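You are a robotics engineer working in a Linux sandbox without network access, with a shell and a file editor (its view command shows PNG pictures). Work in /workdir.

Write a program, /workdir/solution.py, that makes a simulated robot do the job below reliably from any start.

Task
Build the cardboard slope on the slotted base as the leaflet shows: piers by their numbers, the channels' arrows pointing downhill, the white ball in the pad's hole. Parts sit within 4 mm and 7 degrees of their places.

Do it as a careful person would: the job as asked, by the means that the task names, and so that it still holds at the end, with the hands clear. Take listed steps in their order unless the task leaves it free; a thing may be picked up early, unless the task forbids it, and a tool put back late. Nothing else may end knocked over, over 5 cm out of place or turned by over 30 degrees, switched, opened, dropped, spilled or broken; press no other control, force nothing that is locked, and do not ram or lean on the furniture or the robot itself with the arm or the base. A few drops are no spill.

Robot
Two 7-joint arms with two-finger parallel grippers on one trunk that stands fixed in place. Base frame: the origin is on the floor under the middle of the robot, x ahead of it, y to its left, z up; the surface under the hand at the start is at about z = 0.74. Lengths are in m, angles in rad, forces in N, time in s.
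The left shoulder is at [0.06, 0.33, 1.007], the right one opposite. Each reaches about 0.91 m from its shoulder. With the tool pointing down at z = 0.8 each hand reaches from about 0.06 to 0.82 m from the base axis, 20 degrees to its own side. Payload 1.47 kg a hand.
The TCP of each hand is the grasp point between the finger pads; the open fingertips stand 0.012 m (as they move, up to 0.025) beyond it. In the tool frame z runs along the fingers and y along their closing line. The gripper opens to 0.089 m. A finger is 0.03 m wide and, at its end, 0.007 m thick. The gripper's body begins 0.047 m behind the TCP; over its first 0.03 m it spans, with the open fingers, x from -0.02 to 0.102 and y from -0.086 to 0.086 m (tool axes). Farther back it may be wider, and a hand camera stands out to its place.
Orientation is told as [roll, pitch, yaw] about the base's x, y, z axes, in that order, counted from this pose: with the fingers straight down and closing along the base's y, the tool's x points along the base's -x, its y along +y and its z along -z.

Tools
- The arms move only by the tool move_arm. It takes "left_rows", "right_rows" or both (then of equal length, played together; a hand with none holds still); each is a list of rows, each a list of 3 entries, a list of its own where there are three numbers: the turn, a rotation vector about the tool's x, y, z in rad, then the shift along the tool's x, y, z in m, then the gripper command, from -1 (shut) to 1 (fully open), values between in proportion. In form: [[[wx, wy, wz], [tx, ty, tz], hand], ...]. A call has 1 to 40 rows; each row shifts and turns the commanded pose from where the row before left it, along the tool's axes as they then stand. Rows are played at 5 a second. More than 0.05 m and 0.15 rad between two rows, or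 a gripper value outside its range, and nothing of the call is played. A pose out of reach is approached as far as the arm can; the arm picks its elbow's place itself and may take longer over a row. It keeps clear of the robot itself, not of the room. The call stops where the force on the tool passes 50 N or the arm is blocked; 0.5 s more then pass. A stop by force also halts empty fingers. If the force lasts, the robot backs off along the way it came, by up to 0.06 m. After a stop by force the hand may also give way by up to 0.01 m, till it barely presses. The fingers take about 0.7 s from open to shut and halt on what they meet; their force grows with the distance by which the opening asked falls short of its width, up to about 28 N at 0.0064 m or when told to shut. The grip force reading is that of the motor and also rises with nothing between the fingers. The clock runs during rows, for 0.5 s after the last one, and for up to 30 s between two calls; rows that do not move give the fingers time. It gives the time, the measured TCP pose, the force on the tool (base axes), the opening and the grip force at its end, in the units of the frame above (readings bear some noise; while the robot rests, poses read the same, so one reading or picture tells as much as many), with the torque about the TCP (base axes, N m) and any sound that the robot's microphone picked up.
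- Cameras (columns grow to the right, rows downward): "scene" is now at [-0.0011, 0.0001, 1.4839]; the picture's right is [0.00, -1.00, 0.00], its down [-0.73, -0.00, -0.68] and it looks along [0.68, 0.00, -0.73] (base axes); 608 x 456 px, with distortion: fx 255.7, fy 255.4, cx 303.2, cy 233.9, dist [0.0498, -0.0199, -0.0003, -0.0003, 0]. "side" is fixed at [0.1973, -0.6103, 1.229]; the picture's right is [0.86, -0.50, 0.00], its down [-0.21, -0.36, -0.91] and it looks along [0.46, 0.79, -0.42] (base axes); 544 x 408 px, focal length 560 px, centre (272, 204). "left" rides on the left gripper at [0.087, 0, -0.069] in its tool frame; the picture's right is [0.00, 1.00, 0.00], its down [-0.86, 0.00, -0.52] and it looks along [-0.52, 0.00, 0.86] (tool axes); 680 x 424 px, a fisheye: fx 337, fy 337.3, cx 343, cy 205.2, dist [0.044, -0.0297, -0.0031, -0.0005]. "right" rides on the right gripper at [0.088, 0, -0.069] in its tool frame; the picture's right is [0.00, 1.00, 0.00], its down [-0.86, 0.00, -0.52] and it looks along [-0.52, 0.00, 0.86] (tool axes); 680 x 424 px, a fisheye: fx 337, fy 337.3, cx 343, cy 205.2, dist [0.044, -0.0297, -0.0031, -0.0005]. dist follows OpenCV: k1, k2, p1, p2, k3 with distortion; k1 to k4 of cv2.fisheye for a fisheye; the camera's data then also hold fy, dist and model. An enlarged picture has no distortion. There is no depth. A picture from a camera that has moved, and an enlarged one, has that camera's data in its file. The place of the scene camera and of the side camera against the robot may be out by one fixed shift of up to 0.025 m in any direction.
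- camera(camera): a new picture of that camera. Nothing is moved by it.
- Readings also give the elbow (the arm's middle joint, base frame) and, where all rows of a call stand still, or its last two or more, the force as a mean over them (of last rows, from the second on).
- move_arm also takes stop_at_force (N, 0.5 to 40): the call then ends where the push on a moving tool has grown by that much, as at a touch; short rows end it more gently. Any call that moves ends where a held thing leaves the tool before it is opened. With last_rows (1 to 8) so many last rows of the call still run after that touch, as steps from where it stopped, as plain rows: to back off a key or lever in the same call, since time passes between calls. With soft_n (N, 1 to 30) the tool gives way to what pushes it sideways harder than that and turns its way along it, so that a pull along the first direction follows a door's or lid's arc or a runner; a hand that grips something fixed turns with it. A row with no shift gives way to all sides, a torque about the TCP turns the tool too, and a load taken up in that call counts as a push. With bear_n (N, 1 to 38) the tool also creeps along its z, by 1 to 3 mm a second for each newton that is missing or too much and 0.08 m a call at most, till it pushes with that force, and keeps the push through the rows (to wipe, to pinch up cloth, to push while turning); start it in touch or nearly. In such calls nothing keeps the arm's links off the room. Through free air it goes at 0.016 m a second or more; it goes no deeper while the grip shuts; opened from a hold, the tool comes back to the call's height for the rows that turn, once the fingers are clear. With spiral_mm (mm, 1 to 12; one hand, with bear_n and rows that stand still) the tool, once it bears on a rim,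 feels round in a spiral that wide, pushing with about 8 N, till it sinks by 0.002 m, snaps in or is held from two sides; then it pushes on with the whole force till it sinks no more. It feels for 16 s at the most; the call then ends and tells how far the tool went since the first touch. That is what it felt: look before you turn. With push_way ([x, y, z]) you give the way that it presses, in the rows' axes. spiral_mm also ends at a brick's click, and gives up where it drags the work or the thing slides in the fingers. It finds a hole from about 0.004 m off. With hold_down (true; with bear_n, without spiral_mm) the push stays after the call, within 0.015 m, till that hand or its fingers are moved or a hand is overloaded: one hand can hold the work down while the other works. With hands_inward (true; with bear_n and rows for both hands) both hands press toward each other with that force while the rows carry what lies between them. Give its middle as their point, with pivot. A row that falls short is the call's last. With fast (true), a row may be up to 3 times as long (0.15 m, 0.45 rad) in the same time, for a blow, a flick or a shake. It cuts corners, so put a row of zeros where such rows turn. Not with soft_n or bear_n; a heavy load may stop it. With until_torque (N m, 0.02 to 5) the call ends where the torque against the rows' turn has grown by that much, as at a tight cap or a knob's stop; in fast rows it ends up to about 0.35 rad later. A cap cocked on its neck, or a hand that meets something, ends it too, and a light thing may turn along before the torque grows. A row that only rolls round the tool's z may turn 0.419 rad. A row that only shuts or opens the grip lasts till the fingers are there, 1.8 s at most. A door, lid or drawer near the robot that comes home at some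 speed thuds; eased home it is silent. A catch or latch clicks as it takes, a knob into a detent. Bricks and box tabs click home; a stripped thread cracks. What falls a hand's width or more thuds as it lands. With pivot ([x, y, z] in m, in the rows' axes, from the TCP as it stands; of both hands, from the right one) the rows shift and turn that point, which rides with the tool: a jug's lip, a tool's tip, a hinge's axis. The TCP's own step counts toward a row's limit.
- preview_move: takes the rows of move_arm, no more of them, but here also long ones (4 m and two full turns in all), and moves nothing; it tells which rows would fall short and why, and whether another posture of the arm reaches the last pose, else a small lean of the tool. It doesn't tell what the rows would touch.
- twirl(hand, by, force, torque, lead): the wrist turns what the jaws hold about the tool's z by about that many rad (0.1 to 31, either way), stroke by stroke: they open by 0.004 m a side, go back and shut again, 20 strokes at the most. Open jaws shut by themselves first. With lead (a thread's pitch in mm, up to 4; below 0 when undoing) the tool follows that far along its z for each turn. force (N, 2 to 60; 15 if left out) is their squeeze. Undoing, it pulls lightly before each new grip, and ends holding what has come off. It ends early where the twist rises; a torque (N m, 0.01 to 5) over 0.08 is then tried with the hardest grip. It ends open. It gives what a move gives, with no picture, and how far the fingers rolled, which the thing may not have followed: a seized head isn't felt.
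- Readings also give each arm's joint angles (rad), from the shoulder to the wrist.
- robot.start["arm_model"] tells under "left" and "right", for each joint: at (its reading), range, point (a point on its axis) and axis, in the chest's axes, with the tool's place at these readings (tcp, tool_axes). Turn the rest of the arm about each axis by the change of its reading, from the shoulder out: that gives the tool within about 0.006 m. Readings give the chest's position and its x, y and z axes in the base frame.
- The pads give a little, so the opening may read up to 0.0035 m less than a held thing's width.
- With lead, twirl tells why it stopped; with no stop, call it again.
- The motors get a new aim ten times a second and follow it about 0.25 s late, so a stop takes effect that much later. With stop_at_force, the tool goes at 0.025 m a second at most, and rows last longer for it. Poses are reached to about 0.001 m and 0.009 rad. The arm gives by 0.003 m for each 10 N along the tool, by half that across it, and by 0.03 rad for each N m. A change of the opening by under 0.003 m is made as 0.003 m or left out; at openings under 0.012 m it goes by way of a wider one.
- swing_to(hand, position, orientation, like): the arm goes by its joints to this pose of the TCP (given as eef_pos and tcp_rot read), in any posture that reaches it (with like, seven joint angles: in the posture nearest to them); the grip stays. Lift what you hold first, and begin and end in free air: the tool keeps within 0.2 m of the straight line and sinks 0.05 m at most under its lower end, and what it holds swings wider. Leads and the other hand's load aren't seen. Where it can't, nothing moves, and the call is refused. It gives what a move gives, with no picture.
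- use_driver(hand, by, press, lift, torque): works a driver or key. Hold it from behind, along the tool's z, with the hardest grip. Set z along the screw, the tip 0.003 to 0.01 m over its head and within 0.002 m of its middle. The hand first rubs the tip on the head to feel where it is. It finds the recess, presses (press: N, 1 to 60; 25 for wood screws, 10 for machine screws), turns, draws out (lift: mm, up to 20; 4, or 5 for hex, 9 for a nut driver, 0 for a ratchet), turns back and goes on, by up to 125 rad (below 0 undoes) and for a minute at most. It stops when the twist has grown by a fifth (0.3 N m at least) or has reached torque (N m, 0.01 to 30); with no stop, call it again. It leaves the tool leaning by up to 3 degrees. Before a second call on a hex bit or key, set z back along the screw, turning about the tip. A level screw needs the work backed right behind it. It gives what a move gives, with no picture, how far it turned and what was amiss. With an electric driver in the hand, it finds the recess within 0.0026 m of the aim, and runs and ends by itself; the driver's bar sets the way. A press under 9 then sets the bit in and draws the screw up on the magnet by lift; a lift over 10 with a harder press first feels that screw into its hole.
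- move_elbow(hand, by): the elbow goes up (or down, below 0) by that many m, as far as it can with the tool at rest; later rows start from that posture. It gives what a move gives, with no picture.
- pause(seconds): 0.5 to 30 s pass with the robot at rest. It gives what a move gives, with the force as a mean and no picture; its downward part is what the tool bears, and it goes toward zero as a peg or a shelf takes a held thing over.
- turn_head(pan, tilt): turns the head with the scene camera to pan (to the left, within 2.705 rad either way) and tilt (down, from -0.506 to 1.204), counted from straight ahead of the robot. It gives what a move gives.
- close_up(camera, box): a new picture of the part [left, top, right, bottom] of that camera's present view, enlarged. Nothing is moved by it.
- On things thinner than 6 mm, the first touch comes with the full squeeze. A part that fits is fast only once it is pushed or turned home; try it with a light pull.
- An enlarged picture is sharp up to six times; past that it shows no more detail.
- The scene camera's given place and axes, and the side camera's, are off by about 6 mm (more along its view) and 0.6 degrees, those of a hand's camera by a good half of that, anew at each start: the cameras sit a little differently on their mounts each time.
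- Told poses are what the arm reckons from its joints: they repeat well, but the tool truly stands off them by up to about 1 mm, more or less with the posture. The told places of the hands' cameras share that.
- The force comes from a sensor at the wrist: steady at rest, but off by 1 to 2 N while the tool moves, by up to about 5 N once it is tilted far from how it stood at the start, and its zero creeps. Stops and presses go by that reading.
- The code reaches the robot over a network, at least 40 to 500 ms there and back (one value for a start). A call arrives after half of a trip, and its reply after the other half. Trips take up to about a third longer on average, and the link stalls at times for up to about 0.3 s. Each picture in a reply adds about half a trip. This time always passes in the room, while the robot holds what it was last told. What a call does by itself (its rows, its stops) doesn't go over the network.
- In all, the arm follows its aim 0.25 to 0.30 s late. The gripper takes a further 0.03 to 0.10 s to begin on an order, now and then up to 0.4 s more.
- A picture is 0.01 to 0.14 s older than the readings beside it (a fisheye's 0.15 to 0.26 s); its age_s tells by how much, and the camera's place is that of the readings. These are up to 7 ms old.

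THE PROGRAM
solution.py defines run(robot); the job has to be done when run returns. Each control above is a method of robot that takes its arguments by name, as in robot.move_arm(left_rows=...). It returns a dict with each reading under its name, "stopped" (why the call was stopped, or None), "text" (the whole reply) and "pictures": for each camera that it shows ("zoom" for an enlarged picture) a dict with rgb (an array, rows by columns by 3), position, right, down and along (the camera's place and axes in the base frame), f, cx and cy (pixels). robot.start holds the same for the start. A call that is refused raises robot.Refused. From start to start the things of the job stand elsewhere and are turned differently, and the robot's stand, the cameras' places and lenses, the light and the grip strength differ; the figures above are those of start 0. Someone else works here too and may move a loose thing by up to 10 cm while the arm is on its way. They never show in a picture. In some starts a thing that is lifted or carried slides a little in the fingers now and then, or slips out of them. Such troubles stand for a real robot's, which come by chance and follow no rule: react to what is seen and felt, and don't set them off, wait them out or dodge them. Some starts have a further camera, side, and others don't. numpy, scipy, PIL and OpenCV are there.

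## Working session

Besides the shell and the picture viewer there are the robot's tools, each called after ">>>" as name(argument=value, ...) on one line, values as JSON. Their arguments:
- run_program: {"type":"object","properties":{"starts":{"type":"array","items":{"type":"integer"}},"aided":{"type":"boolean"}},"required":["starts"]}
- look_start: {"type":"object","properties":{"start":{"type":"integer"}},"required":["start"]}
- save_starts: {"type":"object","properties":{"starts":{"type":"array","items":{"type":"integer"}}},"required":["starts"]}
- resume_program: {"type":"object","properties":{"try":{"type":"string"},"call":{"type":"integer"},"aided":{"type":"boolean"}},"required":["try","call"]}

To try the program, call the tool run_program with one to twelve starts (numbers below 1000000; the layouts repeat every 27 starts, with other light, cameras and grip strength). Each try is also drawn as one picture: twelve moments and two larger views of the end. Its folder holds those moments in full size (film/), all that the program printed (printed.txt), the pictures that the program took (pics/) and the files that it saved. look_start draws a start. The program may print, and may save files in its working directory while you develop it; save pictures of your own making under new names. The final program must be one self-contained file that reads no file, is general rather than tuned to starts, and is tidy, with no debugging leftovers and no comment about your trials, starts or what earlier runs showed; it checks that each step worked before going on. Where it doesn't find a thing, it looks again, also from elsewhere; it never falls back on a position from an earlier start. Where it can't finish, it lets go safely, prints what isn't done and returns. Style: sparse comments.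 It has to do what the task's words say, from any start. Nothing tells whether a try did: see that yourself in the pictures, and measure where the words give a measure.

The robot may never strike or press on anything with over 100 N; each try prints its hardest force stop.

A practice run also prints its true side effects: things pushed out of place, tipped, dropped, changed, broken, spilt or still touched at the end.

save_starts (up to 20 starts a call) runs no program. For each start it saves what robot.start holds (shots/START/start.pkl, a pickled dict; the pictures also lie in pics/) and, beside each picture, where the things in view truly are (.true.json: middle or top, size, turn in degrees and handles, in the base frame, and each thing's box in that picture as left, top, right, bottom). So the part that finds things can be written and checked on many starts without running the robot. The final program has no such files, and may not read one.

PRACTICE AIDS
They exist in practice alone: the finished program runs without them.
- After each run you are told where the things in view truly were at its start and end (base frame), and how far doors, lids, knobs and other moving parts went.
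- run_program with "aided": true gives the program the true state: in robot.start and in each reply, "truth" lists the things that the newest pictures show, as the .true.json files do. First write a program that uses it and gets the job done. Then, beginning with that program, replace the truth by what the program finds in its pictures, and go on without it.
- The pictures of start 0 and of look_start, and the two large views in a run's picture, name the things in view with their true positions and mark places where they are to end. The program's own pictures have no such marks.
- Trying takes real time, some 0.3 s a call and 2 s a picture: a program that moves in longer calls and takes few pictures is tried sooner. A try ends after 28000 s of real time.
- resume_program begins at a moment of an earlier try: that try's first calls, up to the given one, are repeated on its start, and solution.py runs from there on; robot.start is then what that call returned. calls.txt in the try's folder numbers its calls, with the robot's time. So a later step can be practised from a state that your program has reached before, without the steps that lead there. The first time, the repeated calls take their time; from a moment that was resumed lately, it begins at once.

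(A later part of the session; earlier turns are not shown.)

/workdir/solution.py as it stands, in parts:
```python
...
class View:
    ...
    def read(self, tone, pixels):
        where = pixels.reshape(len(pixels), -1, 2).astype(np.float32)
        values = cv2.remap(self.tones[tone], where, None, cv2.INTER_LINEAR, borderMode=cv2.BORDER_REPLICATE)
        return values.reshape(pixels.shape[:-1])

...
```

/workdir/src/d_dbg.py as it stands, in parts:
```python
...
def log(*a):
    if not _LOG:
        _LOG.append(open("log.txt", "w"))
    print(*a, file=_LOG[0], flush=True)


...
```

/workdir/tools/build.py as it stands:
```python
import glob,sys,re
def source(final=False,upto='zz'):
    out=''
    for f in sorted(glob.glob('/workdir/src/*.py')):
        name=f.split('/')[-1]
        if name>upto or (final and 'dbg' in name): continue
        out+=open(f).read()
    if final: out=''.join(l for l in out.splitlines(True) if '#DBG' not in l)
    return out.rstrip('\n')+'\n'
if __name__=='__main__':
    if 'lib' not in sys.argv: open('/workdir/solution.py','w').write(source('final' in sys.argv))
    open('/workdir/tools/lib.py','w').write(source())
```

```bash
cd /workdir; python - <<'E'
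import re,glob,numpy as np
R={}
for d in sorted(glob.glob('/workdir/runs/04[023567]_*')):
    for l in open(d+'/log.txt'):
        m=re.match(r'  confirm (\w+ channel|pad|ball) ([\d.]+) .* vs truth \[([^\]]*)\]',l)
        if m:
            e=np.linalg.norm(np.array(m.group(3).split(),float))
            R.setdefault(m.group(1).split()[-1],[]).append((float(m.group(2)),round(float(e),1),d.split('/')[-1]))
for k,v in R.items():
    print(k,len(v)); print(' right:',sorted(x for x in v if x[1]<5)[:14]); print(' wrong:',sorted((x for x in v if x[1]>=5),reverse=True)[:14])
E
grep -n "view\|confirm.*channel" runs/047_start115/log.txt | head -16;  grep "confirm.*channel" runs/047_start115/log.txt
```

```text
pad 225
 right: [(0.92, 1.5, '042_start64'), (0.93, 1.0, '047_start115'), (0.96, 1.6, '040_start54'), (0.97, 1.3, '042_start70'), (0.98, 0.4, '047_start122'), (0.98, 0.5, '042_start68'), (0.98, 0.8, '042_start64'), (0.98, 1.0, '040_start71'), (0.98, 1.1, '042_start64'), (0.99, 0.4, '047_start115'), (0.99, 0.7, '040_start78'), (0.99, 0.7, '045_start106'), (0.99, 0.8, '047_start115'), (0.99, 0.9, '040_start55')]
 wrong: [(1.0, 24.1, '045_start100'), (1.0, 21.6, '045_start100'), (0.81, 23.8, '045_start100'), (0.77, 24.2, '045_start100'), (0.74, 24.0, '045_start100'), (0.74, 24.0, '045_start100'), (0.73, 24.1, '045_start100'), (0.72, 23.7, '045_start100'), (0.52, 21.8, '045_start100'), (0.47, 24.2, '040_start54'), (0.16, 24.5, '045_start100'), (0.12, 23.8, '045_start100'), (0.04, 25.6, '045_start100'), (0.01, 61.6, '047_start119')]
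channel 455
 right: [(0.4, 2.4, '047_start115'), (0.42, 2.8, '043_start74'), (0.68, 0.7, '047_start115'), (0.68, 3.2, '045_start99'), (0.69, 1.5, '043_start74'), (0.7, 0.4, '045_start101'), (0.7, 1.9, '040_start58'), (0.71, 0.7, '047_start115'), (0.71, 3.2, '045_start99'), (0.71, 3.7, '045_start99'), (0.72, 1.1, '047_start111'), (0.72, 1.4, '043_start74'), (0.72, 2.1, '043_start80'), (0.73, 0.5, '047_start122')]
 wrong: [(0.41, 6.5, '046_start100'), (0.14, 83.5, '040_start57'), (0.09, 69.7, '042_start63'), (0.03, 54.8, '045_start101'), (0.0, 83.9, '042_start72'), (0.0, 68.8, '040_start71'), (0.0, 50.6, '045_start98'), (0.0, 50.5, '046_start98')]
ball 192
 right: [(0.8, 1.6, '040_start78'), (0.81, 1.9, '043_start74'), (0.84, 0.6, '045_start108'), (0.85, 1.1, '047_start114'), (0.85, 1.3, '047_start116'), (0.88, 0.5, '042_start68'), (0.88, 0.5, '047_start122'), (0.88, 0.9, '043_start81'), (0.88, 1.6, '043_start85'), (0.88, 3.3, '045_start102'), (0.92, 0.5, '045_start101'), (0.92, 0.5, '047_start120'), (0.92, 0.9, '043_start80'), (0.92, 0.9, '047_start122')]
 wrong: []
5:    #5 view 1 left
6:    #6 view 2 right
10:    #9 view 3 right
12:    #11 view 4 right
14:    #13 view 5 right
17:    #15 view 6 right
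21:    #16 view 7 right
24:    #17 view 8 right
25:  confirm lower channel 0.71 [-0.5 -0.6  0.2] [0.1 0.1 0.2] vs truth [0.3 0.  0.6]
27:    #18 view 9 right
28:  confirm upper channel 0.68 [-0.7 -0.7  0.1] [0.  0.1 0.4] vs truth [ 0.2 -0.6  0.3]
30:    #19 view 10 right
34:    #22 view 11 left
36:    #24 view 12 left
38:    #26 view 13 left
42:    #28 view 14 left
  confirm lower channel 0.71 [-0.5 -0.6  0.2] [0.1 0.1 0.2] vs truth [0.3 0.  0.6]
  confirm upper channel 0.68 [-0.7 -0.7  0.1] [0.  0.1 0.4] vs truth [ 0.2 -0.6  0.3]
  confirm upper channel 0.4 [-1.3  2.4  0.2] [ 0.  -0.3  1.2] vs truth [-1.7 -1.6  0.5]
  confirm lower channel 0.95 [0.9 0.6 1.7] [0.1 0.1 0. ] vs truth [ 0.7 -1.7  2.2]
  confirm lower channel 0.98 [-0.4 -1.7 -0.5] [ 0.2 -0.4  0. ] vs truth [-1.  -1.4  1.8]
  confirm upper channel 0.96 [-1.2  0.2  1.1] [ 0.2 -0.  -0.1] vs truth [0.6 1.3 1.6]
  confirm upper channel 1.0 [ 0.6  0.3 -0. ] [0.2 0.1 0.1] vs truth [0.8 0.7 1.6]
```

```bash
cd /workdir; cat runs/04[0-7]_*/printed.txt | grep "Trying\|Not in" | sed 's/stopped in row.*//' | sort | uniq -c | sort -rn; ls -d runs/04[0-7]_* | wc -l; grep -l "ball slipped" runs/0[1-4]*/printed.txt | head -40
```

```text
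     10 Trying again: the pad isn't where it was
      6 Trying again: the lower channel isn't where it was
      6 Trying again: the fingers missed the backstop
      5 Trying again: the left arm was stopped: 
      4 Trying again: the pier 3 slipped from the fingers
      4 Trying again: the pier 1 slipped from the fingers
      4 Trying again: the backstop slipped from the fingers
      3 Trying again: the upper channel slipped from the fingers
      3 Trying again: the upper channel isn't where it was
      3 Trying again: the pier 4 slipped from the fingers
      3 Trying again: the pad slipped from the fingers
      2 Trying again: the pier 2 slipped from the fingers
      2 Trying again: the lower channel didn't stay in its place
      1 Trying again: the upper channel didn't stay in its place
      1 Trying again: the right arm was stopped: 
      1 Trying again: the pad didn't stay in its place
      1 Trying again: the fingers missed the pad
77
runs/025_start16/printed.txt
runs/025_start17/printed.txt
runs/025_start18/printed.txt
runs/025_start19/printed.txt
runs/025_start21/printed.txt
runs/025_start22/printed.txt
runs/034_start0/printed.txt
runs/034_start1/printed.txt
runs/034_start2/printed.txt
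runs/034_start3/printed.txt
runs/034_start4/printed.txt
runs/034_start5/printed.txt
runs/035_start10/printed.txt
runs/035_start11/printed.txt
runs/035_start12/printed.txt
runs/035_start6/printed.txt
runs/035_start7/printed.txt
runs/035_start8/printed.txt
```

```bash
cd /workdir; python tools/build.py final; awk 'length>120' solution.py; wc -l solution.py; grep -n "DBG\|log(\|keep_\|truth\|open(\|pickle\|GIVEN\|forced\|resume" solution.py; python -m pyflakes solution.py 2>&1 | head; sed -n 1,112p solution.py; grep -n "^\s*#" solution.py
```

```text
1797 solution.py
360:        light = np.log((r + g + b) / 3 + floor)
python3.13: No module named pyflakes
"""Builds the cardboard slope in the leaflet's order: piers, pad, backstop, channels, ball."""
import collections
import contextlib
import functools
import itertools

import cv2
import numpy as np
from scipy.spatial.transform import Rotation

MM = 0.001
DEG = np.pi / 180
TABLE = 0.74
UP = np.array([0.0, 0.0, 1.0])
POINTING_DOWN = np.diag([-1.0, 1.0, -1.0])
HANDS = ("left", "right")


def rot(vector):
    return Rotation.from_rotvec(vector).as_matrix()


def rotvec(matrix):
    return Rotation.from_matrix(matrix).as_rotvec()


def pose(place=(0, 0, 0), axes=None):
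    out = np.eye(4)
    out[:3, 3] = place
    if axes is not None:
        out[:3, :3] = axes
    return out


def flat(x, y, yaw=0.0, z=TABLE):
    return pose((x, y, z), rot(UP * yaw))


def inverse(frame):
    return pose(-frame[:3, :3].T @ frame[:3, 3], frame[:3, :3].T)


def carry(frame, points):
    return np.asarray(points) @ frame[:3, :3].T + frame[:3, 3]


def nudged(frame, step):
    return frame @ pose(step[:3], rot(step[3:]))


def shifted(frame, by):
    return pose(by) @ frame


def difference(a, b):
    """The step, in a's axes, that leads from a to b."""
    between = inverse(a) @ b
    return np.r_[between[:3, 3], rotvec(between[:3, :3])]


def unit(vectors):
    return vectors / (np.linalg.norm(vectors, axis=-1, keepdims=True) + 1e-12)


def yaw_of(frame):
    return np.arctan2(frame[1, 0], frame[0, 0])


def play(shift, turn):
    """Bounds for a step, from mm and degrees."""
    return np.r_[np.broadcast_to(shift, 3) * MM, np.broadcast_to(turn, 3) * DEG]


def signed(*values):
    return [sign * value for value in values for sign in (1, -1)[:1 + bool(value)]]


def box(x, y, z):
    """A box from three ranges in mm; a single number stands for a range about zero."""
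    return np.array([(-r, r) if np.isscalar(r) else sorted(r) for r in (x, y, z)], float).T * MM


def box_distance(points, boxes):
    beyond = np.maximum(boxes[:, 0] - points[..., None, :], points[..., None, :] - boxes[:, 1])
    return (np.linalg.norm(np.maximum(beyond, 0), axis=-1) + np.minimum(beyond.max(-1), 0)).min(-1)


def lowest(frame, boxes):
    return frame[2, 3] + (boxes * frame[2, :3]).min(1).sum(1).min()


def first_hit(origin, points, boxes):
    """Where the rays from origin through the points enter the boxes: 1 is at the point."""
    ways = (points - origin)[:, None, :] + 1e-12
    low, high = (boxes[:, 0] - origin) / ways, (boxes[:, 1] - origin) / ways
    enter, leave = np.minimum(low, high).max(-1), np.maximum(low, high).min(-1)
    return np.where((enter < leave) & (enter > 0), enter, np.inf).min(-1)


def surface_points(boxes, spacing):
    points = []
    for low, high in boxes:
        ticks = [np.linspace(a, b, int(np.ceil((b - a) / spacing)) + 1) for a, b in zip(low, high)]
        grid = np.stack(np.meshgrid(*ticks), -1).reshape(-1, 3)
        points.append(grid[(np.isclose(grid, low) | np.isclose(grid, high)).any(1)])
    points = np.concatenate(points)
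    return points[box_distance(points, boxes) > -0.5 * MM]


LIGHT, RED, YELLOW, BROWN, BEVEL, EITHER = range(6)


191:# Measures of the kit in mm. The base's x runs downhill, a channel's along its arrows.
440:# By tone: the least step that makes an edge, and how unsure its place is, in pixels and in metres.
1034:# A grip's tool is its pose in the part's axes.
1251:# By shape: the yaws and the area to search, and the fit that a wide picture has to give.
1396:    # Getting about
1445:    # Finding things
1612:    # Handling parts
1691:            # Its cleats go in best a little downhill; it is centred with its weight off the piers.
```

```bash
cd /workdir; sed -n '/def insert/,$p' solution.py
```

```text
    def insert(self, arm, goal):
        """Lowers the held part into its goal on the base or the holder, lets go and checks that it stays there."""
        part = arm.part
        entry = {CHANNEL: NOTCH, PAD: 5, BALL: 3}.get(part.shape, DECK - SLOT_FLOOR) * MM
        sunk = 1.5 * MM if part.shape is PAD else 3.2 * MM
        levers = {CHANNEL: (0, 0.05), PAD: (0.025, 0.025)}.get(part.shape, (0, 0))
        downhill = goal.frame[:3, 0] * (part.shape is CHANNEL)

        def over(height):
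            return shifted(goal.frame @ inverse(part.own), UP * (entry + height) + downhill * 0.8 * MM)

        def proud():
            return part.middle[2] - goal.middle[2] + np.dot(levers, np.abs(part.offset(goal)[3:5]))

        self.travel(arm, over(0.016))
        for _ in range(3):
            self.inspect(arm, part, goal, 7)
            arm.move(over(0.004), shift=0.004, stop_at_force=5)
            self.inspect(arm, part, goal, 3)
            arm.settle(over(0.003), part.own[:3, 3])
            arm.step(-UP * (entry + 0.006), shift=0.001, stop_at_force=4)
            if proud() < sunk:
                break
            if part.shape is not BALL:
                arm.step(UP * 0.0015)
                arm.move(arm.aim, bear_n=7, spiral_mm=3, push_way=(-arm.aim[2, :3]).tolist())
            self.inspect(arm, part, goal, 5)
            if proud() < sunk:
                break
            arm.step(UP * (entry + 0.012 - proud()), shift=0.004)
        else:
            raise Setback(f"the {part.name} won't go in")
        if part.shape is CHANNEL:
            # Its cleats go in best a little downhill; it is centred with its weight off the piers.
            arm.step(UP * (arm.frame[2, 3] - arm.aim[2, 3] + 1.5 * MM))
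            arm.step(np.round(downhill * np.dot(downhill, goal.middle - part.middle) / MM) * MM, stop_at_force=3)
        arm.release(goal)
        self.inspect(arm, part, goal, 4)
        if part.fit < 0.35 or not part.is_at(goal):
            part.put(part.at(part.frame), known=part.fit > 0.85)
            raise Setback(f"the {part.name} didn't stay in its place")
        part.put(goal)

    def set_down(self, arm, spot, known):
        """Takes the held part over a spot, lowers it till it touches and lets go."""
        try:
            self.travel(arm, shifted(spot.frame @ inverse(arm.part.own), UP * 0.025))
        finally:
            if arm.part:
                height = lowest(arm.part.frame, arm.part.shape.boxes) - TABLE
                with contextlib.suppress(Setback):
                    arm.step(-UP * (height + 0.01), shift=0.003, stop_at_force=4)
            if arm.part:
                arm.release(spot, known)

    def transfer(self, plan, failed):
        arm, part = self.arm(plan.hand), self.scene[plan.goal.name]
        origin = part.at(part.own, part.carrier)
        try:
            self.park(self.partner(arm), part.middle, plan.goal.middle)
            self.unwind(arm)
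            if not plan.grip.width:
                self.slide(arm, part, plan.grip, plan.goal)
                return
            self.pick(arm, part, plan.grip)
            if plan.goal.carrier:
                self.insert(arm, plan.goal)
            else:
                self.set_down(arm, plan.goal, known=plan.goal.level)
        except Exception:
            failed[part].append((plan.hand, origin.frame @ plan.grip.tool))
            if arm.part:
                self.set_down(arm, origin, known=False)
            raise

    def withdraw(self):
        for arm in self.rig.arms:
            with contextlib.suppress(Setback):
                self.park(arm, self.scene["base"].middle)

    def review(self, strict):
        """Looks at what is built from both ends. A part that is out of place, or leans, counts as loose again."""
        scene, base = self.scene, self.scene["base"]
        self.withdraw()
        views = [arm.look(carry(base.frame, (x, 0, 0.05)), 0.13) for arm in self.rig.arms for x in (-0.1, 0.1)]
        free, parts = dict.fromkeys(views, play(3, 0.3)), scene.riders(base)
        fit(views, [base] + parts, free, scene.others())
        sightings = [part.at(part.own, base) for part in parts]
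        for seen in sightings:
            free[seen] = play((3, 3, 1), 0) if seen.shape is BALL else play(3, 3)
        fit(views, [base] + sightings, free, scene.others())
        for part, seen in zip(parts, sightings):
            tops = [carry(thing.frame, UP * part.shape.high[2]) for thing in (seen, part)]
            bare_pier = part.name in PIERS and scene.topmost(part) is part
            leans = strict and bare_pier and np.linalg.norm(tops[0] - tops[1]) > 4 * MM
            astray = not seen.is_at(part, 3 if strict and part.shape is CHANNEL else 4, 6)
            if leans or astray or seen.fit < 0.4:
                part.put(part.at(seen.frame), known=seen.fit > 0.7)

    def build(self):
        scene, failed, turns, reviewed = self.scene, collections.defaultdict(list), collections.Counter(), False
        try:
            self.survey()
        except Setback as setback:
            print("Trying again:", setback)
            self.survey()
        while scene.missing() or not reviewed:
            part = (scene.missing() or [None])[0]
            lost = [other for other in scene.missing() if other not in scene.others()]
            turns[part] += 1
            try:
                if turns[part] > 20:
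                    raise Stuck("a step keeps going wrong")
                if part is scene["lower channel"] and turns[part] == 1 and not lost:
                    scene.name_channels()
                if lost:
                    self.find(lost[0].carrier if lost[0].known else lost[0])
                elif not reviewed and (part is None or part.shape is CHANNEL):
                    self.review(strict=turns[part] < 6)
                    reviewed = True
                else:
                    plan = scene.next_plan(failed)
                    if plan is None:
                        raise Stuck(f"there is no way to grip the {part.name}")
                    self.transfer(plan, failed)
                    reviewed = False
            except Setback as setback:
                print("Trying again:", setback)
                reviewed = False


def run(robot):
    builder = Builder(robot)
    try:
        builder.build()
    except Exception as reason:
        builder.withdraw()
        print("Not in place:", ", ".join(part.name for part in builder.scene.missing()), "-", reason)
    else:
        print("The slope is built.")
```

```bash
cd /workdir; cp solution.py final_v2.py; python - <<'E'
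import ast,re
src=open('/workdir/solution.py').read()
tree=ast.parse(src)
names=set()
for n in ast.walk(tree):
    if isinstance(n,(ast.FunctionDef,ast.ClassDef)): names.add(n.name)
    if isinstance(n,ast.Name) and isinstance(n.ctx,ast.Store): names.add(n.id)
    if isinstance(n,ast.Attribute) and isinstance(n.ctx,ast.Store): names.add(n.attr)
print([x for x in names if len(re.findall(r'\b%s\b'%x,src))<2])
E
```

```text
['__getitem__']
```

>>> run_program(starts=[123,124,125,126,127,128,129,130,131,132,133,134])

```text
start 123: the program ran to its end; ended at 519 s after 280 calls; force stops 0; side effects: none; picture: runs/048_start123/film.png
truly, at the start (base frame, m): card pier middle [0.668, 0.265, 0.798], turned -76.0 degrees; card pier middle [0.638, 0.382, 0.79], turned -76.0 degrees; card pier middle [0.678, 0.227, 0.776], turned -76.0 degrees; card pier middle [0.648, 0.343, 0.769], turned -76.0 degrees; card backstop middle [0.658, 0.304, 0.776], turned -76.0 degrees; card channel middle [0.625, -0.12, 0.749], turned -116.0 degrees; card channel middle [0.726, -0.045, 0.749], turned -77.0 degrees; target pad middle [0.507, -0.166, 0.748], turned -63.0 degrees; white ball middle [0.801, -0.202, 0.749], turned -117.0 degrees; orange ball middle [0.532, -0.372, 0.755], turned 90.0 degrees; metal spacer middle [0.576, -0.348, 0.76], turned -90.0 degrees
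truly, at the end (base frame, m): card pier middle [0.559, 0.25, 0.798], turned -90.0 degrees; card pier middle [0.559, 0.14, 0.79], turned -90.0 degrees; card pier middle [0.558, 0.09, 0.776], turned -90.0 degrees; card pier middle [0.559, -0.02, 0.769], turned -90.0 degrees; card backstop middle [0.56, -0.105, 0.776], turned -90.0 degrees; card channel middle [0.558, 0.034, 0.793], turned -90.0 degrees; card channel middle [0.559, 0.194, 0.836], turned -90.0 degrees; target pad middle [0.559, -0.068, 0.766], turned -90.0 degrees; white ball middle [0.559, -0.068, 0.781], turned 161.0 degrees; metal spacer middle [0.576, -0.348, 0.76], turned -90.0 degrees; metal spacer middle [0.624, -0.348, 0.76], turned -90.0 degrees; orange ball middle [0.532, -0.372, 0.755], turned 90.0 degrees; metal spacer middle [0.576, -0.396, 0.76], turned -90.0 degrees; metal spacer middle [0.624, -0.396, 0.76], turned -90.0 degrees; orange ball middle [0.532, -0.42, 0.755], turned 90.0 degrees; metal spacer middle [0.576, -0.444, 0.76], turned -90.0 degrees
Trying again: the upper channel slipped from the fingers
The slope is built.

start 124: the program ran to its end; ended at 430 s after 251 calls; force stops 0; side effects: none; picture: runs/048_start124/film.png
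truly, at the start (base frame, m): card pier middle [0.652, 0.235, 0.798], turned -71.0 degrees; card pier middle [0.613, 0.349, 0.79], turned -71.0 degrees; card pier middle [0.664, 0.197, 0.776], turned -71.0 degrees; card pier middle [0.626, 0.311, 0.769], turned -71.0 degrees; card backstop middle [0.639, 0.273, 0.776], turned -71.0 degrees; card channel middle [0.658, -0.07, 0.749], turned -87.0 degrees; card channel middle [0.729, -0.092, 0.749], turned -89.0 degrees; target pad middle [0.514, -0.247, 0.748], turned 170.0 degrees; white ball middle [0.802, -0.24, 0.749], turned -48.0 degrees; pier holder middle [0.639, 0.273, 0.749], turned -71.0 degrees; cardboard slope leaflet middle [0.873, 0.03, 0.873], turned -93.0 degrees; metal spacer middle [0.576, -0.398, 0.76], turned -90.0 degrees; orange ball middle [0.532, -0.422, 0.755], turned 90.0 degrees; ball rest middle [0.724, -0.265, 0.745], turned -90.0 degrees; metal spacer middle [0.624, -0.398, 0.76], turned -90.0 degrees; metal spacer middle [0.576, -0.446, 0.76], turned -90.0 degrees
truly, at the end (base frame, m): card pier middle [0.559, 0.2, 0.798], turned -90.0 degrees; card pier middle [0.559, 0.09, 0.79], turned -90.0 degrees; card pier middle [0.559, 0.039, 0.776], turned -90.0 degrees; card pier middle [0.559, -0.071, 0.769], turned -90.0 degrees; card backstop middle [0.559, -0.155, 0.776], turned -90.0 degrees; card channel middle [0.559, 0.145, 0.836], turned -90.0 degrees; card channel middle [0.558, -0.017, 0.793], turned -90.0 degrees; target pad middle [0.558, -0.118, 0.766], turned -180.0 degrees; white ball middle [0.558, -0.118, 0.781], turned -153.0 degrees; metal spacer middle [0.576, -0.398, 0.76], turned -90.0 degrees; metal spacer middle [0.624, -0.398, 0.76], turned -90.0 degrees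; orange ball middle [0.532, -0.422, 0.755], turned 90.0 degrees; metal spacer middle [0.576, -0.446, 0.76], turned -90.0 degrees; metal spacer middle [0.624, -0.446, 0.76], turned -90.0 degrees; orange ball middle [0.532, -0.47, 0.755], turned 90.0 degrees; metal spacer middle [0.576, -0.494, 0.76], turned -90.0 degrees
The slope is built.

start 125: the program ran to its end; ended at 497 s after 276 calls; force stops 0; side effects: none; picture: runs/048_start125/film.png
truly, at the start (base frame, m): card pier middle [0.692, 0.19, 0.798], turned -104.0 degrees; card pier middle [0.722, 0.306, 0.79], turned -104.0 degrees; card pier middle [0.682, 0.151, 0.776], turned -104.0 degrees; card pier middle [0.712, 0.268, 0.769], turned -104.0 degrees; card backstop middle [0.702, 0.229, 0.776], turned -104.0 degrees; card channel middle [0.656, -0.027, 0.749], turned 93.0 degrees; card channel middle [0.724, -0.032, 0.749], turned 89.0 degrees; target pad middle [0.535, -0.254, 0.748], turned -76.0 degrees; white ball middle [0.713, -0.167, 0.749], turned 82.0 degrees; pier holder middle [0.702, 0.229, 0.749], turned -104.0 degrees
truly, at the end (base frame, m): card pier middle [0.559, 0.2, 0.798], turned -90.0 degrees; card pier middle [0.559, 0.09, 0.79], turned -90.0 degrees; card pier middle [0.559, 0.04, 0.776], turned -90.0 degrees; card pier middle [0.559, -0.07, 0.769], turned -90.0 degrees; card backstop middle [0.559, -0.155, 0.776], turned -90.0 degrees; card channel middle [0.558, 0.144, 0.836], turned -90.0 degrees; card channel middle [0.558, -0.016, 0.793], turned -90.0 degrees; target pad middle [0.559, -0.118, 0.766], turned -90.0 degrees; white ball middle [0.559, -0.118, 0.781], turned 92.0 degrees; metal spacer middle [0.576, -0.398, 0.76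], turned -90.0 degrees; metal spacer middle [0.624, -0.398, 0.76], turned -90.0 degrees; orange ball middle [0.532, -0.422, 0.755], turned 90.0 degrees; metal spacer middle [0.576, -0.446, 0.76], turned -90.0 degrees; metal spacer middle [0.624, -0.446, 0.76], turned -90.0 degrees; orange ball middle [0.532, -0.47, 0.755], turned 90.0 degrees; metal spacer middle [0.576, -0.494, 0.76], turned -90.0 degrees
Trying again: the lower channel isn't where it was
The slope is built.

start 126: the program ran to its end; ended at 466 s after 273 calls; force stops 0; side effects: none; picture: runs/048_start126/film.png
truly, at the start (base frame, m): card pier middle [0.675, 0.15, 0.798], turned -94.0 degrees; card pier middle [0.683, 0.269, 0.79], turned -94.0 degrees; card pier middle [0.672, 0.11, 0.776], turned -94.0 degrees; card pier middle [0.681, 0.229, 0.769], turned -94.0 degrees; card backstop middle [0.678, 0.189, 0.776], turned -94.0 degrees; card channel middle [0.655, -0.045, 0.749], turned -88.0 degrees; card channel middle [0.718, -0.072, 0.749], turned -87.0 degrees; target pad middle [0.578, -0.189, 0.748], turned -103.0 degrees; white ball middle [0.847, -0.16, 0.749], turned -52.0 degrees; metal spacer middle [0.576, -0.348, 0.76], turned -90.0 degrees; orange ball middle [0.532, -0.372, 0.755], turned 90.0 degrees; metal spacer middle [0.624, -0.348, 0.76], turned -90.0 degrees; metal spacer middle [0.576, -0.396, 0.76], turned -90.0 degrees; orange ball middle [0.532, -0.42, 0.755], turned 90.0 degrees; ball rest middle [0.724, -0.215, 0.745], turned -90.0 degrees; metal spacer middle [0.624, -0.396, 0.76], turned -90.0 degrees
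truly, at the end (base frame, m): card pier middle [0.559, 0.25, 0.798], turned -91.0 degrees; card pier middle [0.559, 0.14, 0.79], turned -90.0 degrees; card pier middle [0.559, 0.09, 0.776], turned -90.0 degrees; card pier middle [0.559, -0.02, 0.769], turned -90.0 degrees; card backstop middle [0.559, -0.105, 0.776], turned -90.0 degrees; card channel middle [0.559, 0.034, 0.793], turned -90.0 degrees; card channel middle [0.559, 0.193, 0.836], turned -90.0 degrees; target pad middle [0.559, -0.068, 0.766], turned -90.0 degrees; white ball middle [0.559, -0.068, 0.781], turned -166.0 degrees; metal spacer middle [0.576, -0.348, 0.76], turned -90.0 degrees; metal spacer middle [0.624, -0.348, 0.76], turned -90.0 degrees; orange ball middle [0.532, -0.372, 0.755], turned 90.0 degrees; metal spacer middle [0.576, -0.396, 0.76], turned -90.0 degrees; metal spacer middle [0.624, -0.396, 0.76], turned -90.0 degrees; orange ball middle [0.532, -0.42, 0.755], turned 90.0 degrees; metal spacer middle [0.576, -0.444, 0.76], turned -90.0 degrees
The slope is built.

start 127: the program ran to its end; ended at 436 s after 250 calls; force stops 0; side effects: none; picture: runs/048_start127/film.png
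truly, at the start (base frame, m): card pier middle [0.682, 0.162, 0.798], turned -95.0 degrees; card pier middle [0.692, 0.282, 0.79], turned -95.0 degrees; card pier middle [0.679, 0.122, 0.776], turned -95.0 degrees; card pier middle [0.689, 0.242, 0.769], turned -95.0 degrees; card backstop middle [0.686, 0.202, 0.776], turned -95.0 degrees; card channel middle [0.616, -0.043, 0.749], turned 82.0 degrees; card channel middle [0.7, -0.024, 0.749], turned -98.0 degrees; target pad middle [0.481, -0.212, 0.748], turned -25.0 degrees; white ball middle [0.806, -0.104, 0.749], turned -100.0 degrees; metal spacer middle [0.576, -0.298, 0.76], turned -90.0 degrees; orange ball middle [0.532, -0.322, 0.755], turned 90.0 degrees; pier holder middle [0.686, 0.202, 0.749], turned -95.0 degrees; metal spacer middle [0.624, -0.298, 0.76], turned -90.0 degrees; metal spacer middle [0.576, -0.346, 0.76], turned -90.0 degrees; orange ball middle [0.532, -0.37, 0.755], turned 90.0 degrees; metal spacer middle [0.624, -0.346, 0.76], turned -90.0 degrees
truly, at the end (base frame, m): card pier middle [0.559, 0.3, 0.798], turned -90.0 degrees; card pier middle [0.559, 0.19, 0.79], turned -90.0 degrees; card pier middle [0.559, 0.14, 0.776], turned -90.0 degrees; card pier middle [0.559, 0.03, 0.769], turned -90.0 degrees; card backstop middle [0.559, -0.055, 0.776], turned -90.0 degrees; card channel middle [0.559, 0.245, 0.836], turned -90.0 degrees; card channel middle [0.559, 0.085, 0.793], turned -90.0 degrees; target pad middle [0.559, -0.018, 0.766], turned 0.0 degrees; white ball middle [0.559, -0.018, 0.781], turned -180.0 degrees; metal spacer middle [0.576, -0.298, 0.76], turned -90.0 degrees; metal spacer middle [0.624, -0.298, 0.76], turned -90.0 degrees; orange ball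 middle [0.532, -0.322, 0.755], turned 90.0 degrees; metal spacer middle [0.576, -0.346, 0.76], turned -90.0 degrees; metal spacer middle [0.624, -0.346, 0.76], turned -90.0 degrees; orange ball middle [0.532, -0.37, 0.755], turned 90.0 degrees; metal spacer middle [0.576, -0.394, 0.76], turned -90.0 degrees
The slope is built.

start 128: the program ran to its end; ended at 469 s after 263 calls; force stops 0; side effects: none; picture: runs/048_start128/film.png
truly, at the start (base frame, m): card pier middle [0.713, 0.142, 0.798], turned -88.0 degrees; card pier middle [0.709, 0.262, 0.79], turned -88.0 degrees; card pier middle [0.714, 0.102, 0.776], turned -88.0 degrees; card pier middle [0.71, 0.222, 0.769], turned -88.0 degrees; card backstop middle [0.712, 0.182, 0.776], turned -88.0 degrees; card channel middle [0.709, -0.196, 0.749], turned -101.0 degrees; card channel middle [0.781, -0.125, 0.749], turned -89.0 degrees; target pad middle [0.567, -0.367, 0.748], turned -96.0 degrees; white ball middle [0.629, -0.289, 0.749], turned 162.0 degrees; pier holder middle [0.712, 0.182, 0.749], turned -88.0 degrees; metal spacer middle [0.626, -0.448, 0.76], turned -90.0 degrees; orange ball middle [0.582, -0.472, 0.755], turned 90.0 degrees
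truly, at the end (base frame, m): card pier middle [0.609, 0.15, 0.798], turned -90.0 degrees; card pier middle [0.609, 0.04, 0.79], turned -90.0 degrees; card pier middle [0.609, -0.01, 0.776], turned -90.0 degrees; card pier middle [0.609, -0.12, 0.769], turned -90.0 degrees; card backstop middle [0.61, -0.205, 0.776], turned -90.0 degrees; card channel middle [0.609, -0.065, 0.793], turned -90.0 degrees; card channel middle [0.609, 0.094, 0.836], turned -90.0 degrees; target pad middle [0.61, -0.167, 0.766], turned -90.0 degrees; white ball middle [0.61, -0.167, 0.781], turned 167.0 degrees; metal spacer middle [0.626, -0.448, 0.76], turned -90.0 degrees; orange ball middle [0.582, -0.472, 0.755], turned 90.0 degrees; metal spacer middle [0.626, -0.496, 0.76], turned -90.0 degrees; metal spacer middle [0.674, -0.448, 0.76], turned -90.0 degrees; orange ball middle [0.582, -0.52, 0.755], turned 90.0 degrees; metal spacer middle [0.674, -0.496, 0.76], turned -90.0 degrees; metal spacer middle [0.626, -0.544, 0.76], turned -90.0 degrees
Trying again: the pier 3 isn't where it was
The slope is built.

start 129: the program ran to its end; ended at 443 s after 264 calls; force stops 0; side effects: none; picture: runs/048_start129/film.png
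truly, at the start (base frame, m): card pier middle [0.686, 0.031, 0.798], turned -103.0 degrees; card pier middle [0.714, 0.148, 0.79], turned -103.0 degrees; card pier middle [0.677, -0.008, 0.776], turned -103.0 degrees; card pier middle [0.704, 0.109, 0.769], turned -103.0 degrees; card backstop middle [0.695, 0.07, 0.776], turned -103.0 degrees; card channel middle [0.658, -0.219, 0.749], turned -75.0 degrees; card channel middle [0.743, -0.214, 0.749], turned -77.0 degrees; target pad middle [0.601, -0.387, 0.748], turned -131.0 degrees; white ball middle [0.864, -0.337, 0.749], turned 109.0 degrees; pier holder middle [0.695, 0.07, 0.749], turned -103.0 degrees; metal spacer middle [0.576, -0.498, 0.76], turned -90.0 degrees; orange ball middle [0.532, -0.522, 0.755], turned 90.0 degrees
truly, at the end (base frame, m): card pier middle [0.559, 0.1, 0.798], turned -90.0 degrees; card pier middle [0.559, -0.01, 0.79], turned -90.0 degrees; card pier middle [0.559, -0.06, 0.776], turned -90.0 degrees; card pier middle [0.559, -0.17, 0.769], turned -90.0 degrees; card backstop middle [0.559, -0.255, 0.776], turned -90.0 degrees; card channel middle [0.559, 0.044, 0.836], turned -90.0 degrees; card channel middle [0.559, -0.116, 0.793], turned -90.0 degrees; target pad middle [0.558, -0.217, 0.766], turned -90.0 degrees; white ball middle [0.558, -0.217, 0.781], turned 17.0 degrees; metal spacer middle [0.576, -0.498, 0.76], turned -90.0 degrees; metal spacer middle [0.624, -0.498, 0.76], turned -90.0 degrees; orange ball middle [0.532, -0.522, 0.755], turned 90.0 degrees; metal spacer middle [0.576, -0.546, 0.76], turned -90.0 degrees; metal spacer middle [0.624, -0.546, 0.76], turned -90.0 degrees; orange ball middle [0.532, -0.57, 0.755], turned 90.0 degrees; metal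 spacer middle [0.576, -0.594, 0.76], turned -90.0 degrees
The slope is built.

start 130: the program ran to its end; ended at 514 s after 252 calls; force stops 0; side effects: none; picture: runs/048_start130/film.png
truly, at the start (base frame, m): card pier middle [0.7, 0.2, 0.798], turned -81.0 degrees; card pier middle [0.681, 0.318, 0.79], turned -81.0 degrees; card pier middle [0.706, 0.16, 0.776], turned -81.0 degrees; card pier middle [0.687, 0.279, 0.769], turned -81.0 degrees; card backstop middle [0.694, 0.239, 0.776], turned -81.0 degrees; card channel middle [0.65, -0.008, 0.749], turned 77.0 degrees; card channel middle [0.721, -0.13, 0.749], turned -92.0 degrees; target pad middle [0.514, -0.216, 0.748], turned -83.0 degrees; white ball middle [0.833, -0.27, 0.749], turned -70.0 degrees; metal spacer middle [0.576, -0.398, 0.76], turned -90.0 degrees; orange ball middle [0.532, -0.422, 0.755], turned 90.0 degrees; pier holder middle [0.694, 0.239, 0.749], turned -81.0 degrees; metal spacer middle [0.624, -0.398, 0.76], turned -90.0 degrees; metal spacer middle [0.576, -0.446, 0.76], turned -90.0 degrees; orange ball middle [0.532, -0.47, 0.755], turned 90.0 degrees; ball rest middle [0.724, -0.265, 0.745], turned -90.0 degrees
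truly, at the end (base frame, m): card pier middle [0.559, 0.2, 0.798], turned -90.0 degrees; card pier middle [0.559, 0.09, 0.79], turned -90.0 degrees; card pier middle [0.559, 0.04, 0.776], turned -90.0 degrees; card pier middle [0.559, -0.071, 0.769], turned -90.0 degrees; card backstop middle [0.559, -0.155, 0.776], turned -90.0 degrees; card channel middle [0.559, 0.144, 0.836], turned -90.0 degrees; card channel middle [0.56, -0.017, 0.793], turned -90.0 degrees; target pad middle [0.559, -0.117, 0.766], turned 0.0 degrees; white ball middle [0.559, -0.117, 0.781], turned -145.0 degrees; metal spacer middle [0.576, -0.398, 0.76], turned -90.0 degrees; metal spacer middle [0.624, -0.398, 0.76], turned -90.0 degrees; orange ball middle [0.532, -0.422, 0.755], turned 90.0 degrees; metal spacer middle [0.576, -0.446, 0.76], turned -90.0 degrees; metal spacer middle [0.624, -0.446, 0.76], turned -90.0 degrees; orange ball middle [0.532, -0.47, 0.755], turned 90.0 degrees; metal spacer middle [0.576, -0.494, 0.76], turned -90.0 degrees
The slope is built.

start 131: the program ran to its end; ended at 407 s after 245 calls; force stops 0; side effects: none; picture: runs/048_start131/film.png
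truly, at the start (base frame, m): card pier middle [0.652, 0.098, 0.798], turned -90.0 degrees; card pier middle [0.653, 0.218, 0.79], turned -90.0 degrees; card pier middle [0.652, 0.058, 0.776], turned -90.0 degrees; card pier middle [0.653, 0.178, 0.769], turned -90.0 degrees; card backstop middle [0.653, 0.138, 0.776], turned -90.0 degrees; card channel middle [0.647, -0.063, 0.749], turned 67.0 degrees; card channel middle [0.729, -0.12, 0.749], turned -91.0 degrees; target pad middle [0.618, -0.305, 0.748], turned -11.0 degrees; white ball middle [0.863, -0.235, 0.749], turned -43.0 degrees; pier holder middle [0.653, 0.138, 0.749], turned -90.0 degrees; metal spacer middle [0.576, -0.398, 0.76], turned -90.0 degrees; orange ball middle [0.532, -0.422, 0.755], turned 90.0 degrees; metal spacer middle [0.624, -0.398, 0.76], turned -90.0 degrees; metal spacer middle [0.576, -0.446, 0.76], turned -90.0 degrees; orange ball middle [0.532, -0.47, 0.755], turned 90.0 degrees; metal spacer middle [0.624, -0.446, 0.76], turned -90.0 degrees
truly, at the end (base frame, m): card pier middle [0.559, 0.199, 0.798], turned -90.0 degrees; card pier middle [0.559, 0.089, 0.79], turned -90.0 degrees; card pier middle [0.559, 0.04, 0.776], turned -90.0 degrees; card pier middle [0.559, -0.07, 0.769], turned -90.0 degrees; card backstop middle [0.559, -0.155, 0.776], turned -89.0 degrees; card channel middle [0.559, 0.142, 0.836], turned -90.0 degrees; card channel middle [0.559, -0.015, 0.793], turned -90.0 degrees; target pad middle [0.558, -0.117, 0.766], turned 0.0 degrees; white ball middle [0.558, -0.117, 0.781], turned -126.0 degrees; metal spacer middle [0.576, -0.398, 0.76], turned -90.0 degrees; metal spacer middle [0.624, -0.398, 0.76], turned -90.0 degrees; orange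 ball middle [0.532, -0.422, 0.755], turned 90.0 degrees; metal spacer middle [0.576, -0.446, 0.76], turned -90.0 degrees; metal spacer middle [0.624, -0.446, 0.76], turned -90.0 degrees; orange ball middle [0.532, -0.47, 0.755], turned 90.0 degrees; metal spacer middle [0.576, -0.494, 0.76], turned -90.0 degrees
The slope is built.

start 132: the program ran to its end; ended at 478 s after 260 calls; force stops 0; side effects: none; picture: runs/048_start132/film.png
truly, at the start (base frame, m): card pier middle [0.665, 0.09, 0.798], turned -112.0 degrees; card pier middle [0.71, 0.201, 0.79], turned -112.0 degrees; card pier middle [0.65, 0.052, 0.776], turned -112.0 degrees; card pier middle [0.695, 0.164, 0.769], turned -112.0 degrees; card backstop middle [0.68, 0.127, 0.776], turned -112.0 degrees; card channel middle [0.64, -0.144, 0.749], turned -96.0 degrees; card channel middle [0.726, -0.138, 0.749], turned -99.0 degrees; target pad middle [0.519, -0.244, 0.748], turned -151.0 degrees; white ball middle [0.848, -0.276, 0.749], turned 83.0 degrees; metal spacer middle [0.576, -0.398, 0.76], turned -90.0 degrees; orange ball middle [0.532, -0.422, 0.755], turned 90.0 degrees; metal spacer middle [0.624, -0.398, 0.76], turned -90.0 degrees; metal spacer middle [0.576, -0.446, 0.76], turned -90.0 degrees; orange ball middle [0.532, -0.47, 0.755], turned 90.0 degrees; metal spacer middle [0.624, -0.446, 0.76], turned -90.0 degrees; ball rest middle [0.724, -0.265, 0.745], turned -90.0 degrees
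truly, at the end (base frame, m): card pier middle [0.559, 0.2, 0.798], turned -90.0 degrees; card pier middle [0.559, 0.09, 0.79], turned -90.0 degrees; card pier middle [0.559, 0.04, 0.776], turned -90.0 degrees; card pier middle [0.559, -0.07, 0.769], turned -90.0 degrees; card backstop middle [0.56, -0.155, 0.776], turned -90.0 degrees; card channel middle [0.558, 0.144, 0.836], turned -90.0 degrees; card channel middle [0.558, -0.014, 0.793], turned -90.0 degrees; target pad middle [0.559, -0.118, 0.766], turned 179.0 degrees; white ball middle [0.559, -0.118, 0.781], turned -10.0 degrees; metal spacer middle [0.576, -0.398, 0.76], turned -90.0 degrees; metal spacer middle [0.624, -0.398, 0.76], turned -90.0 degrees; orange ball middle [0.532, -0.422, 0.755], turned 90.0 degrees; metal spacer middle [0.576, -0.446, 0.76], turned -90.0 degrees; metal spacer middle [0.624, -0.446, 0.76], turned -90.0 degrees; orange ball middle [0.532, -0.47, 0.755], turned 90.0 degrees; metal spacer middle [0.576, -0.494, 0.76], turned -90.0 degrees
The slope is built.

start 133: the program ran to its end; ended at 469 s after 260 calls; force stops 0; side effects: none; picture: runs/048_start133/film.png
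truly, at the start (base frame, m): card pier middle [0.672, 0.272, 0.798], turned -81.0 degrees; card pier middle [0.654, 0.391, 0.79], turned -81.0 degrees; card pier middle [0.678, 0.233, 0.776], turned -81.0 degrees; card pier middle [0.66, 0.351, 0.769], turned -81.0 degrees; card backstop middle [0.666, 0.312, 0.776], turned -81.0 degrees; card channel middle [0.626, 0.039, 0.749], turned 89.0 degrees; card channel middle [0.684, 0.067, 0.749], turned -85.0 degrees; target pad middle [0.612, -0.175, 0.748], turned -6.0 degrees; white ball middle [0.784, -0.104, 0.749], turned -8.0 degrees; metal spacer middle [0.576, -0.298, 0.76], turned -90.0 degrees; orange ball middle [0.532, -0.322, 0.755], turned 90.0 degrees; metal spacer middle [0.624, -0.298, 0.76], turned -90.0 degrees; ball rest middle [0.724, -0.165, 0.745], turned -90.0 degrees; metal spacer middle [0.576, -0.346, 0.76], turned -90.0 degrees; orange ball middle [0.532, -0.37, 0.755], turned 90.0 degrees; metal spacer middle [0.624, -0.346, 0.76], turned -90.0 degrees
truly, at the end (base frame, m): card pier middle [0.559, 0.3, 0.798], turned -90.0 degrees; card pier middle [0.559, 0.19, 0.79], turned -90.0 degrees; card pier middle [0.559, 0.14, 0.776], turned -90.0 degrees; card pier middle [0.559, 0.03, 0.769], turned -90.0 degrees; card backstop middle [0.559, -0.055, 0.776], turned -90.0 degrees; card channel middle [0.559, 0.245, 0.836], turned -90.0 degrees; card channel middle [0.56, 0.084, 0.793], turned -90.0 degrees; target pad middle [0.559, -0.018, 0.766], turned 0.0 degrees; white ball middle [0.559, -0.018, 0.781], turned -111.0 degrees; metal spacer middle [0.576, -0.298, 0.76], turned -90.0 degrees; metal spacer middle [0.624, -0.298, 0.76], turned -90.0 degrees; orange ball middle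 [0.532, -0.322, 0.755], turned 90.0 degrees; metal spacer middle [0.576, -0.346, 0.76], turned -90.0 degrees; metal spacer middle [0.624, -0.346, 0.76], turned -90.0 degrees; orange ball middle [0.532, -0.37, 0.755], turned 90.0 degrees; metal spacer middle [0.576, -0.394, 0.76], turned -90.0 degrees
The slope is built.

start 134: the program ran to its end; ended at 524 s after 257 calls; force stops 0; side effects: none; picture: runs/048_start134/film.png
truly, at the start (base frame, m): card pier middle [0.699, 0.104, 0.798], turned -78.0 degrees; card pier middle [0.674, 0.221, 0.79], turned -78.0 degrees; card pier middle [0.707, 0.064, 0.776], turned -78.0 degrees; card pier middle [0.682, 0.182, 0.769], turned -78.0 degrees; card backstop middle [0.691, 0.143, 0.776], turned -78.0 degrees; card channel middle [0.701, -0.228, 0.749], turned -72.0 degrees; card channel middle [0.814, -0.106, 0.749], turned -90.0 degrees; target pad middle [0.558, -0.309, 0.748], turned -140.0 degrees; white ball middle [0.73, -0.177, 0.749], turned -121.0 degrees; pier holder middle [0.691, 0.143, 0.749], turned -78.0 degrees
truly, at the end (base frame, m): card pier middle [0.609, 0.15, 0.798], turned -90.0 degrees; card pier middle [0.609, 0.04, 0.79], turned -90.0 degrees; card pier middle [0.609, -0.01, 0.776], turned -90.0 degrees; card pier middle [0.609, -0.12, 0.769], turned -90.0 degrees; card backstop middle [0.609, -0.205, 0.776], turned -90.0 degrees; card channel middle [0.61, -0.066, 0.793], turned -90.0 degrees; card channel middle [0.609, 0.095, 0.836], turned -90.0 degrees; target pad middle [0.609, -0.167, 0.766], turned -90.0 degrees; white ball middle [0.609, -0.167, 0.781], turned -147.0 degrees; metal spacer middle [0.626, -0.448, 0.76], turned -90.0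 degrees; orange ball middle [0.582, -0.472, 0.755], turned 90.0 degrees; metal spacer middle [0.626, -0.496, 0.76], turned -90.0 degrees; metal spacer middle [0.674, -0.448, 0.76], turned -90.0 degrees; orange ball middle [0.582, -0.52, 0.755], turned 90.0 degrees; metal spacer middle [0.674, -0.496, 0.76], turned -90.0 degrees; metal spacer middle [0.626, -0.544, 0.76], turned -90.0 degrees
The slope is built.
```

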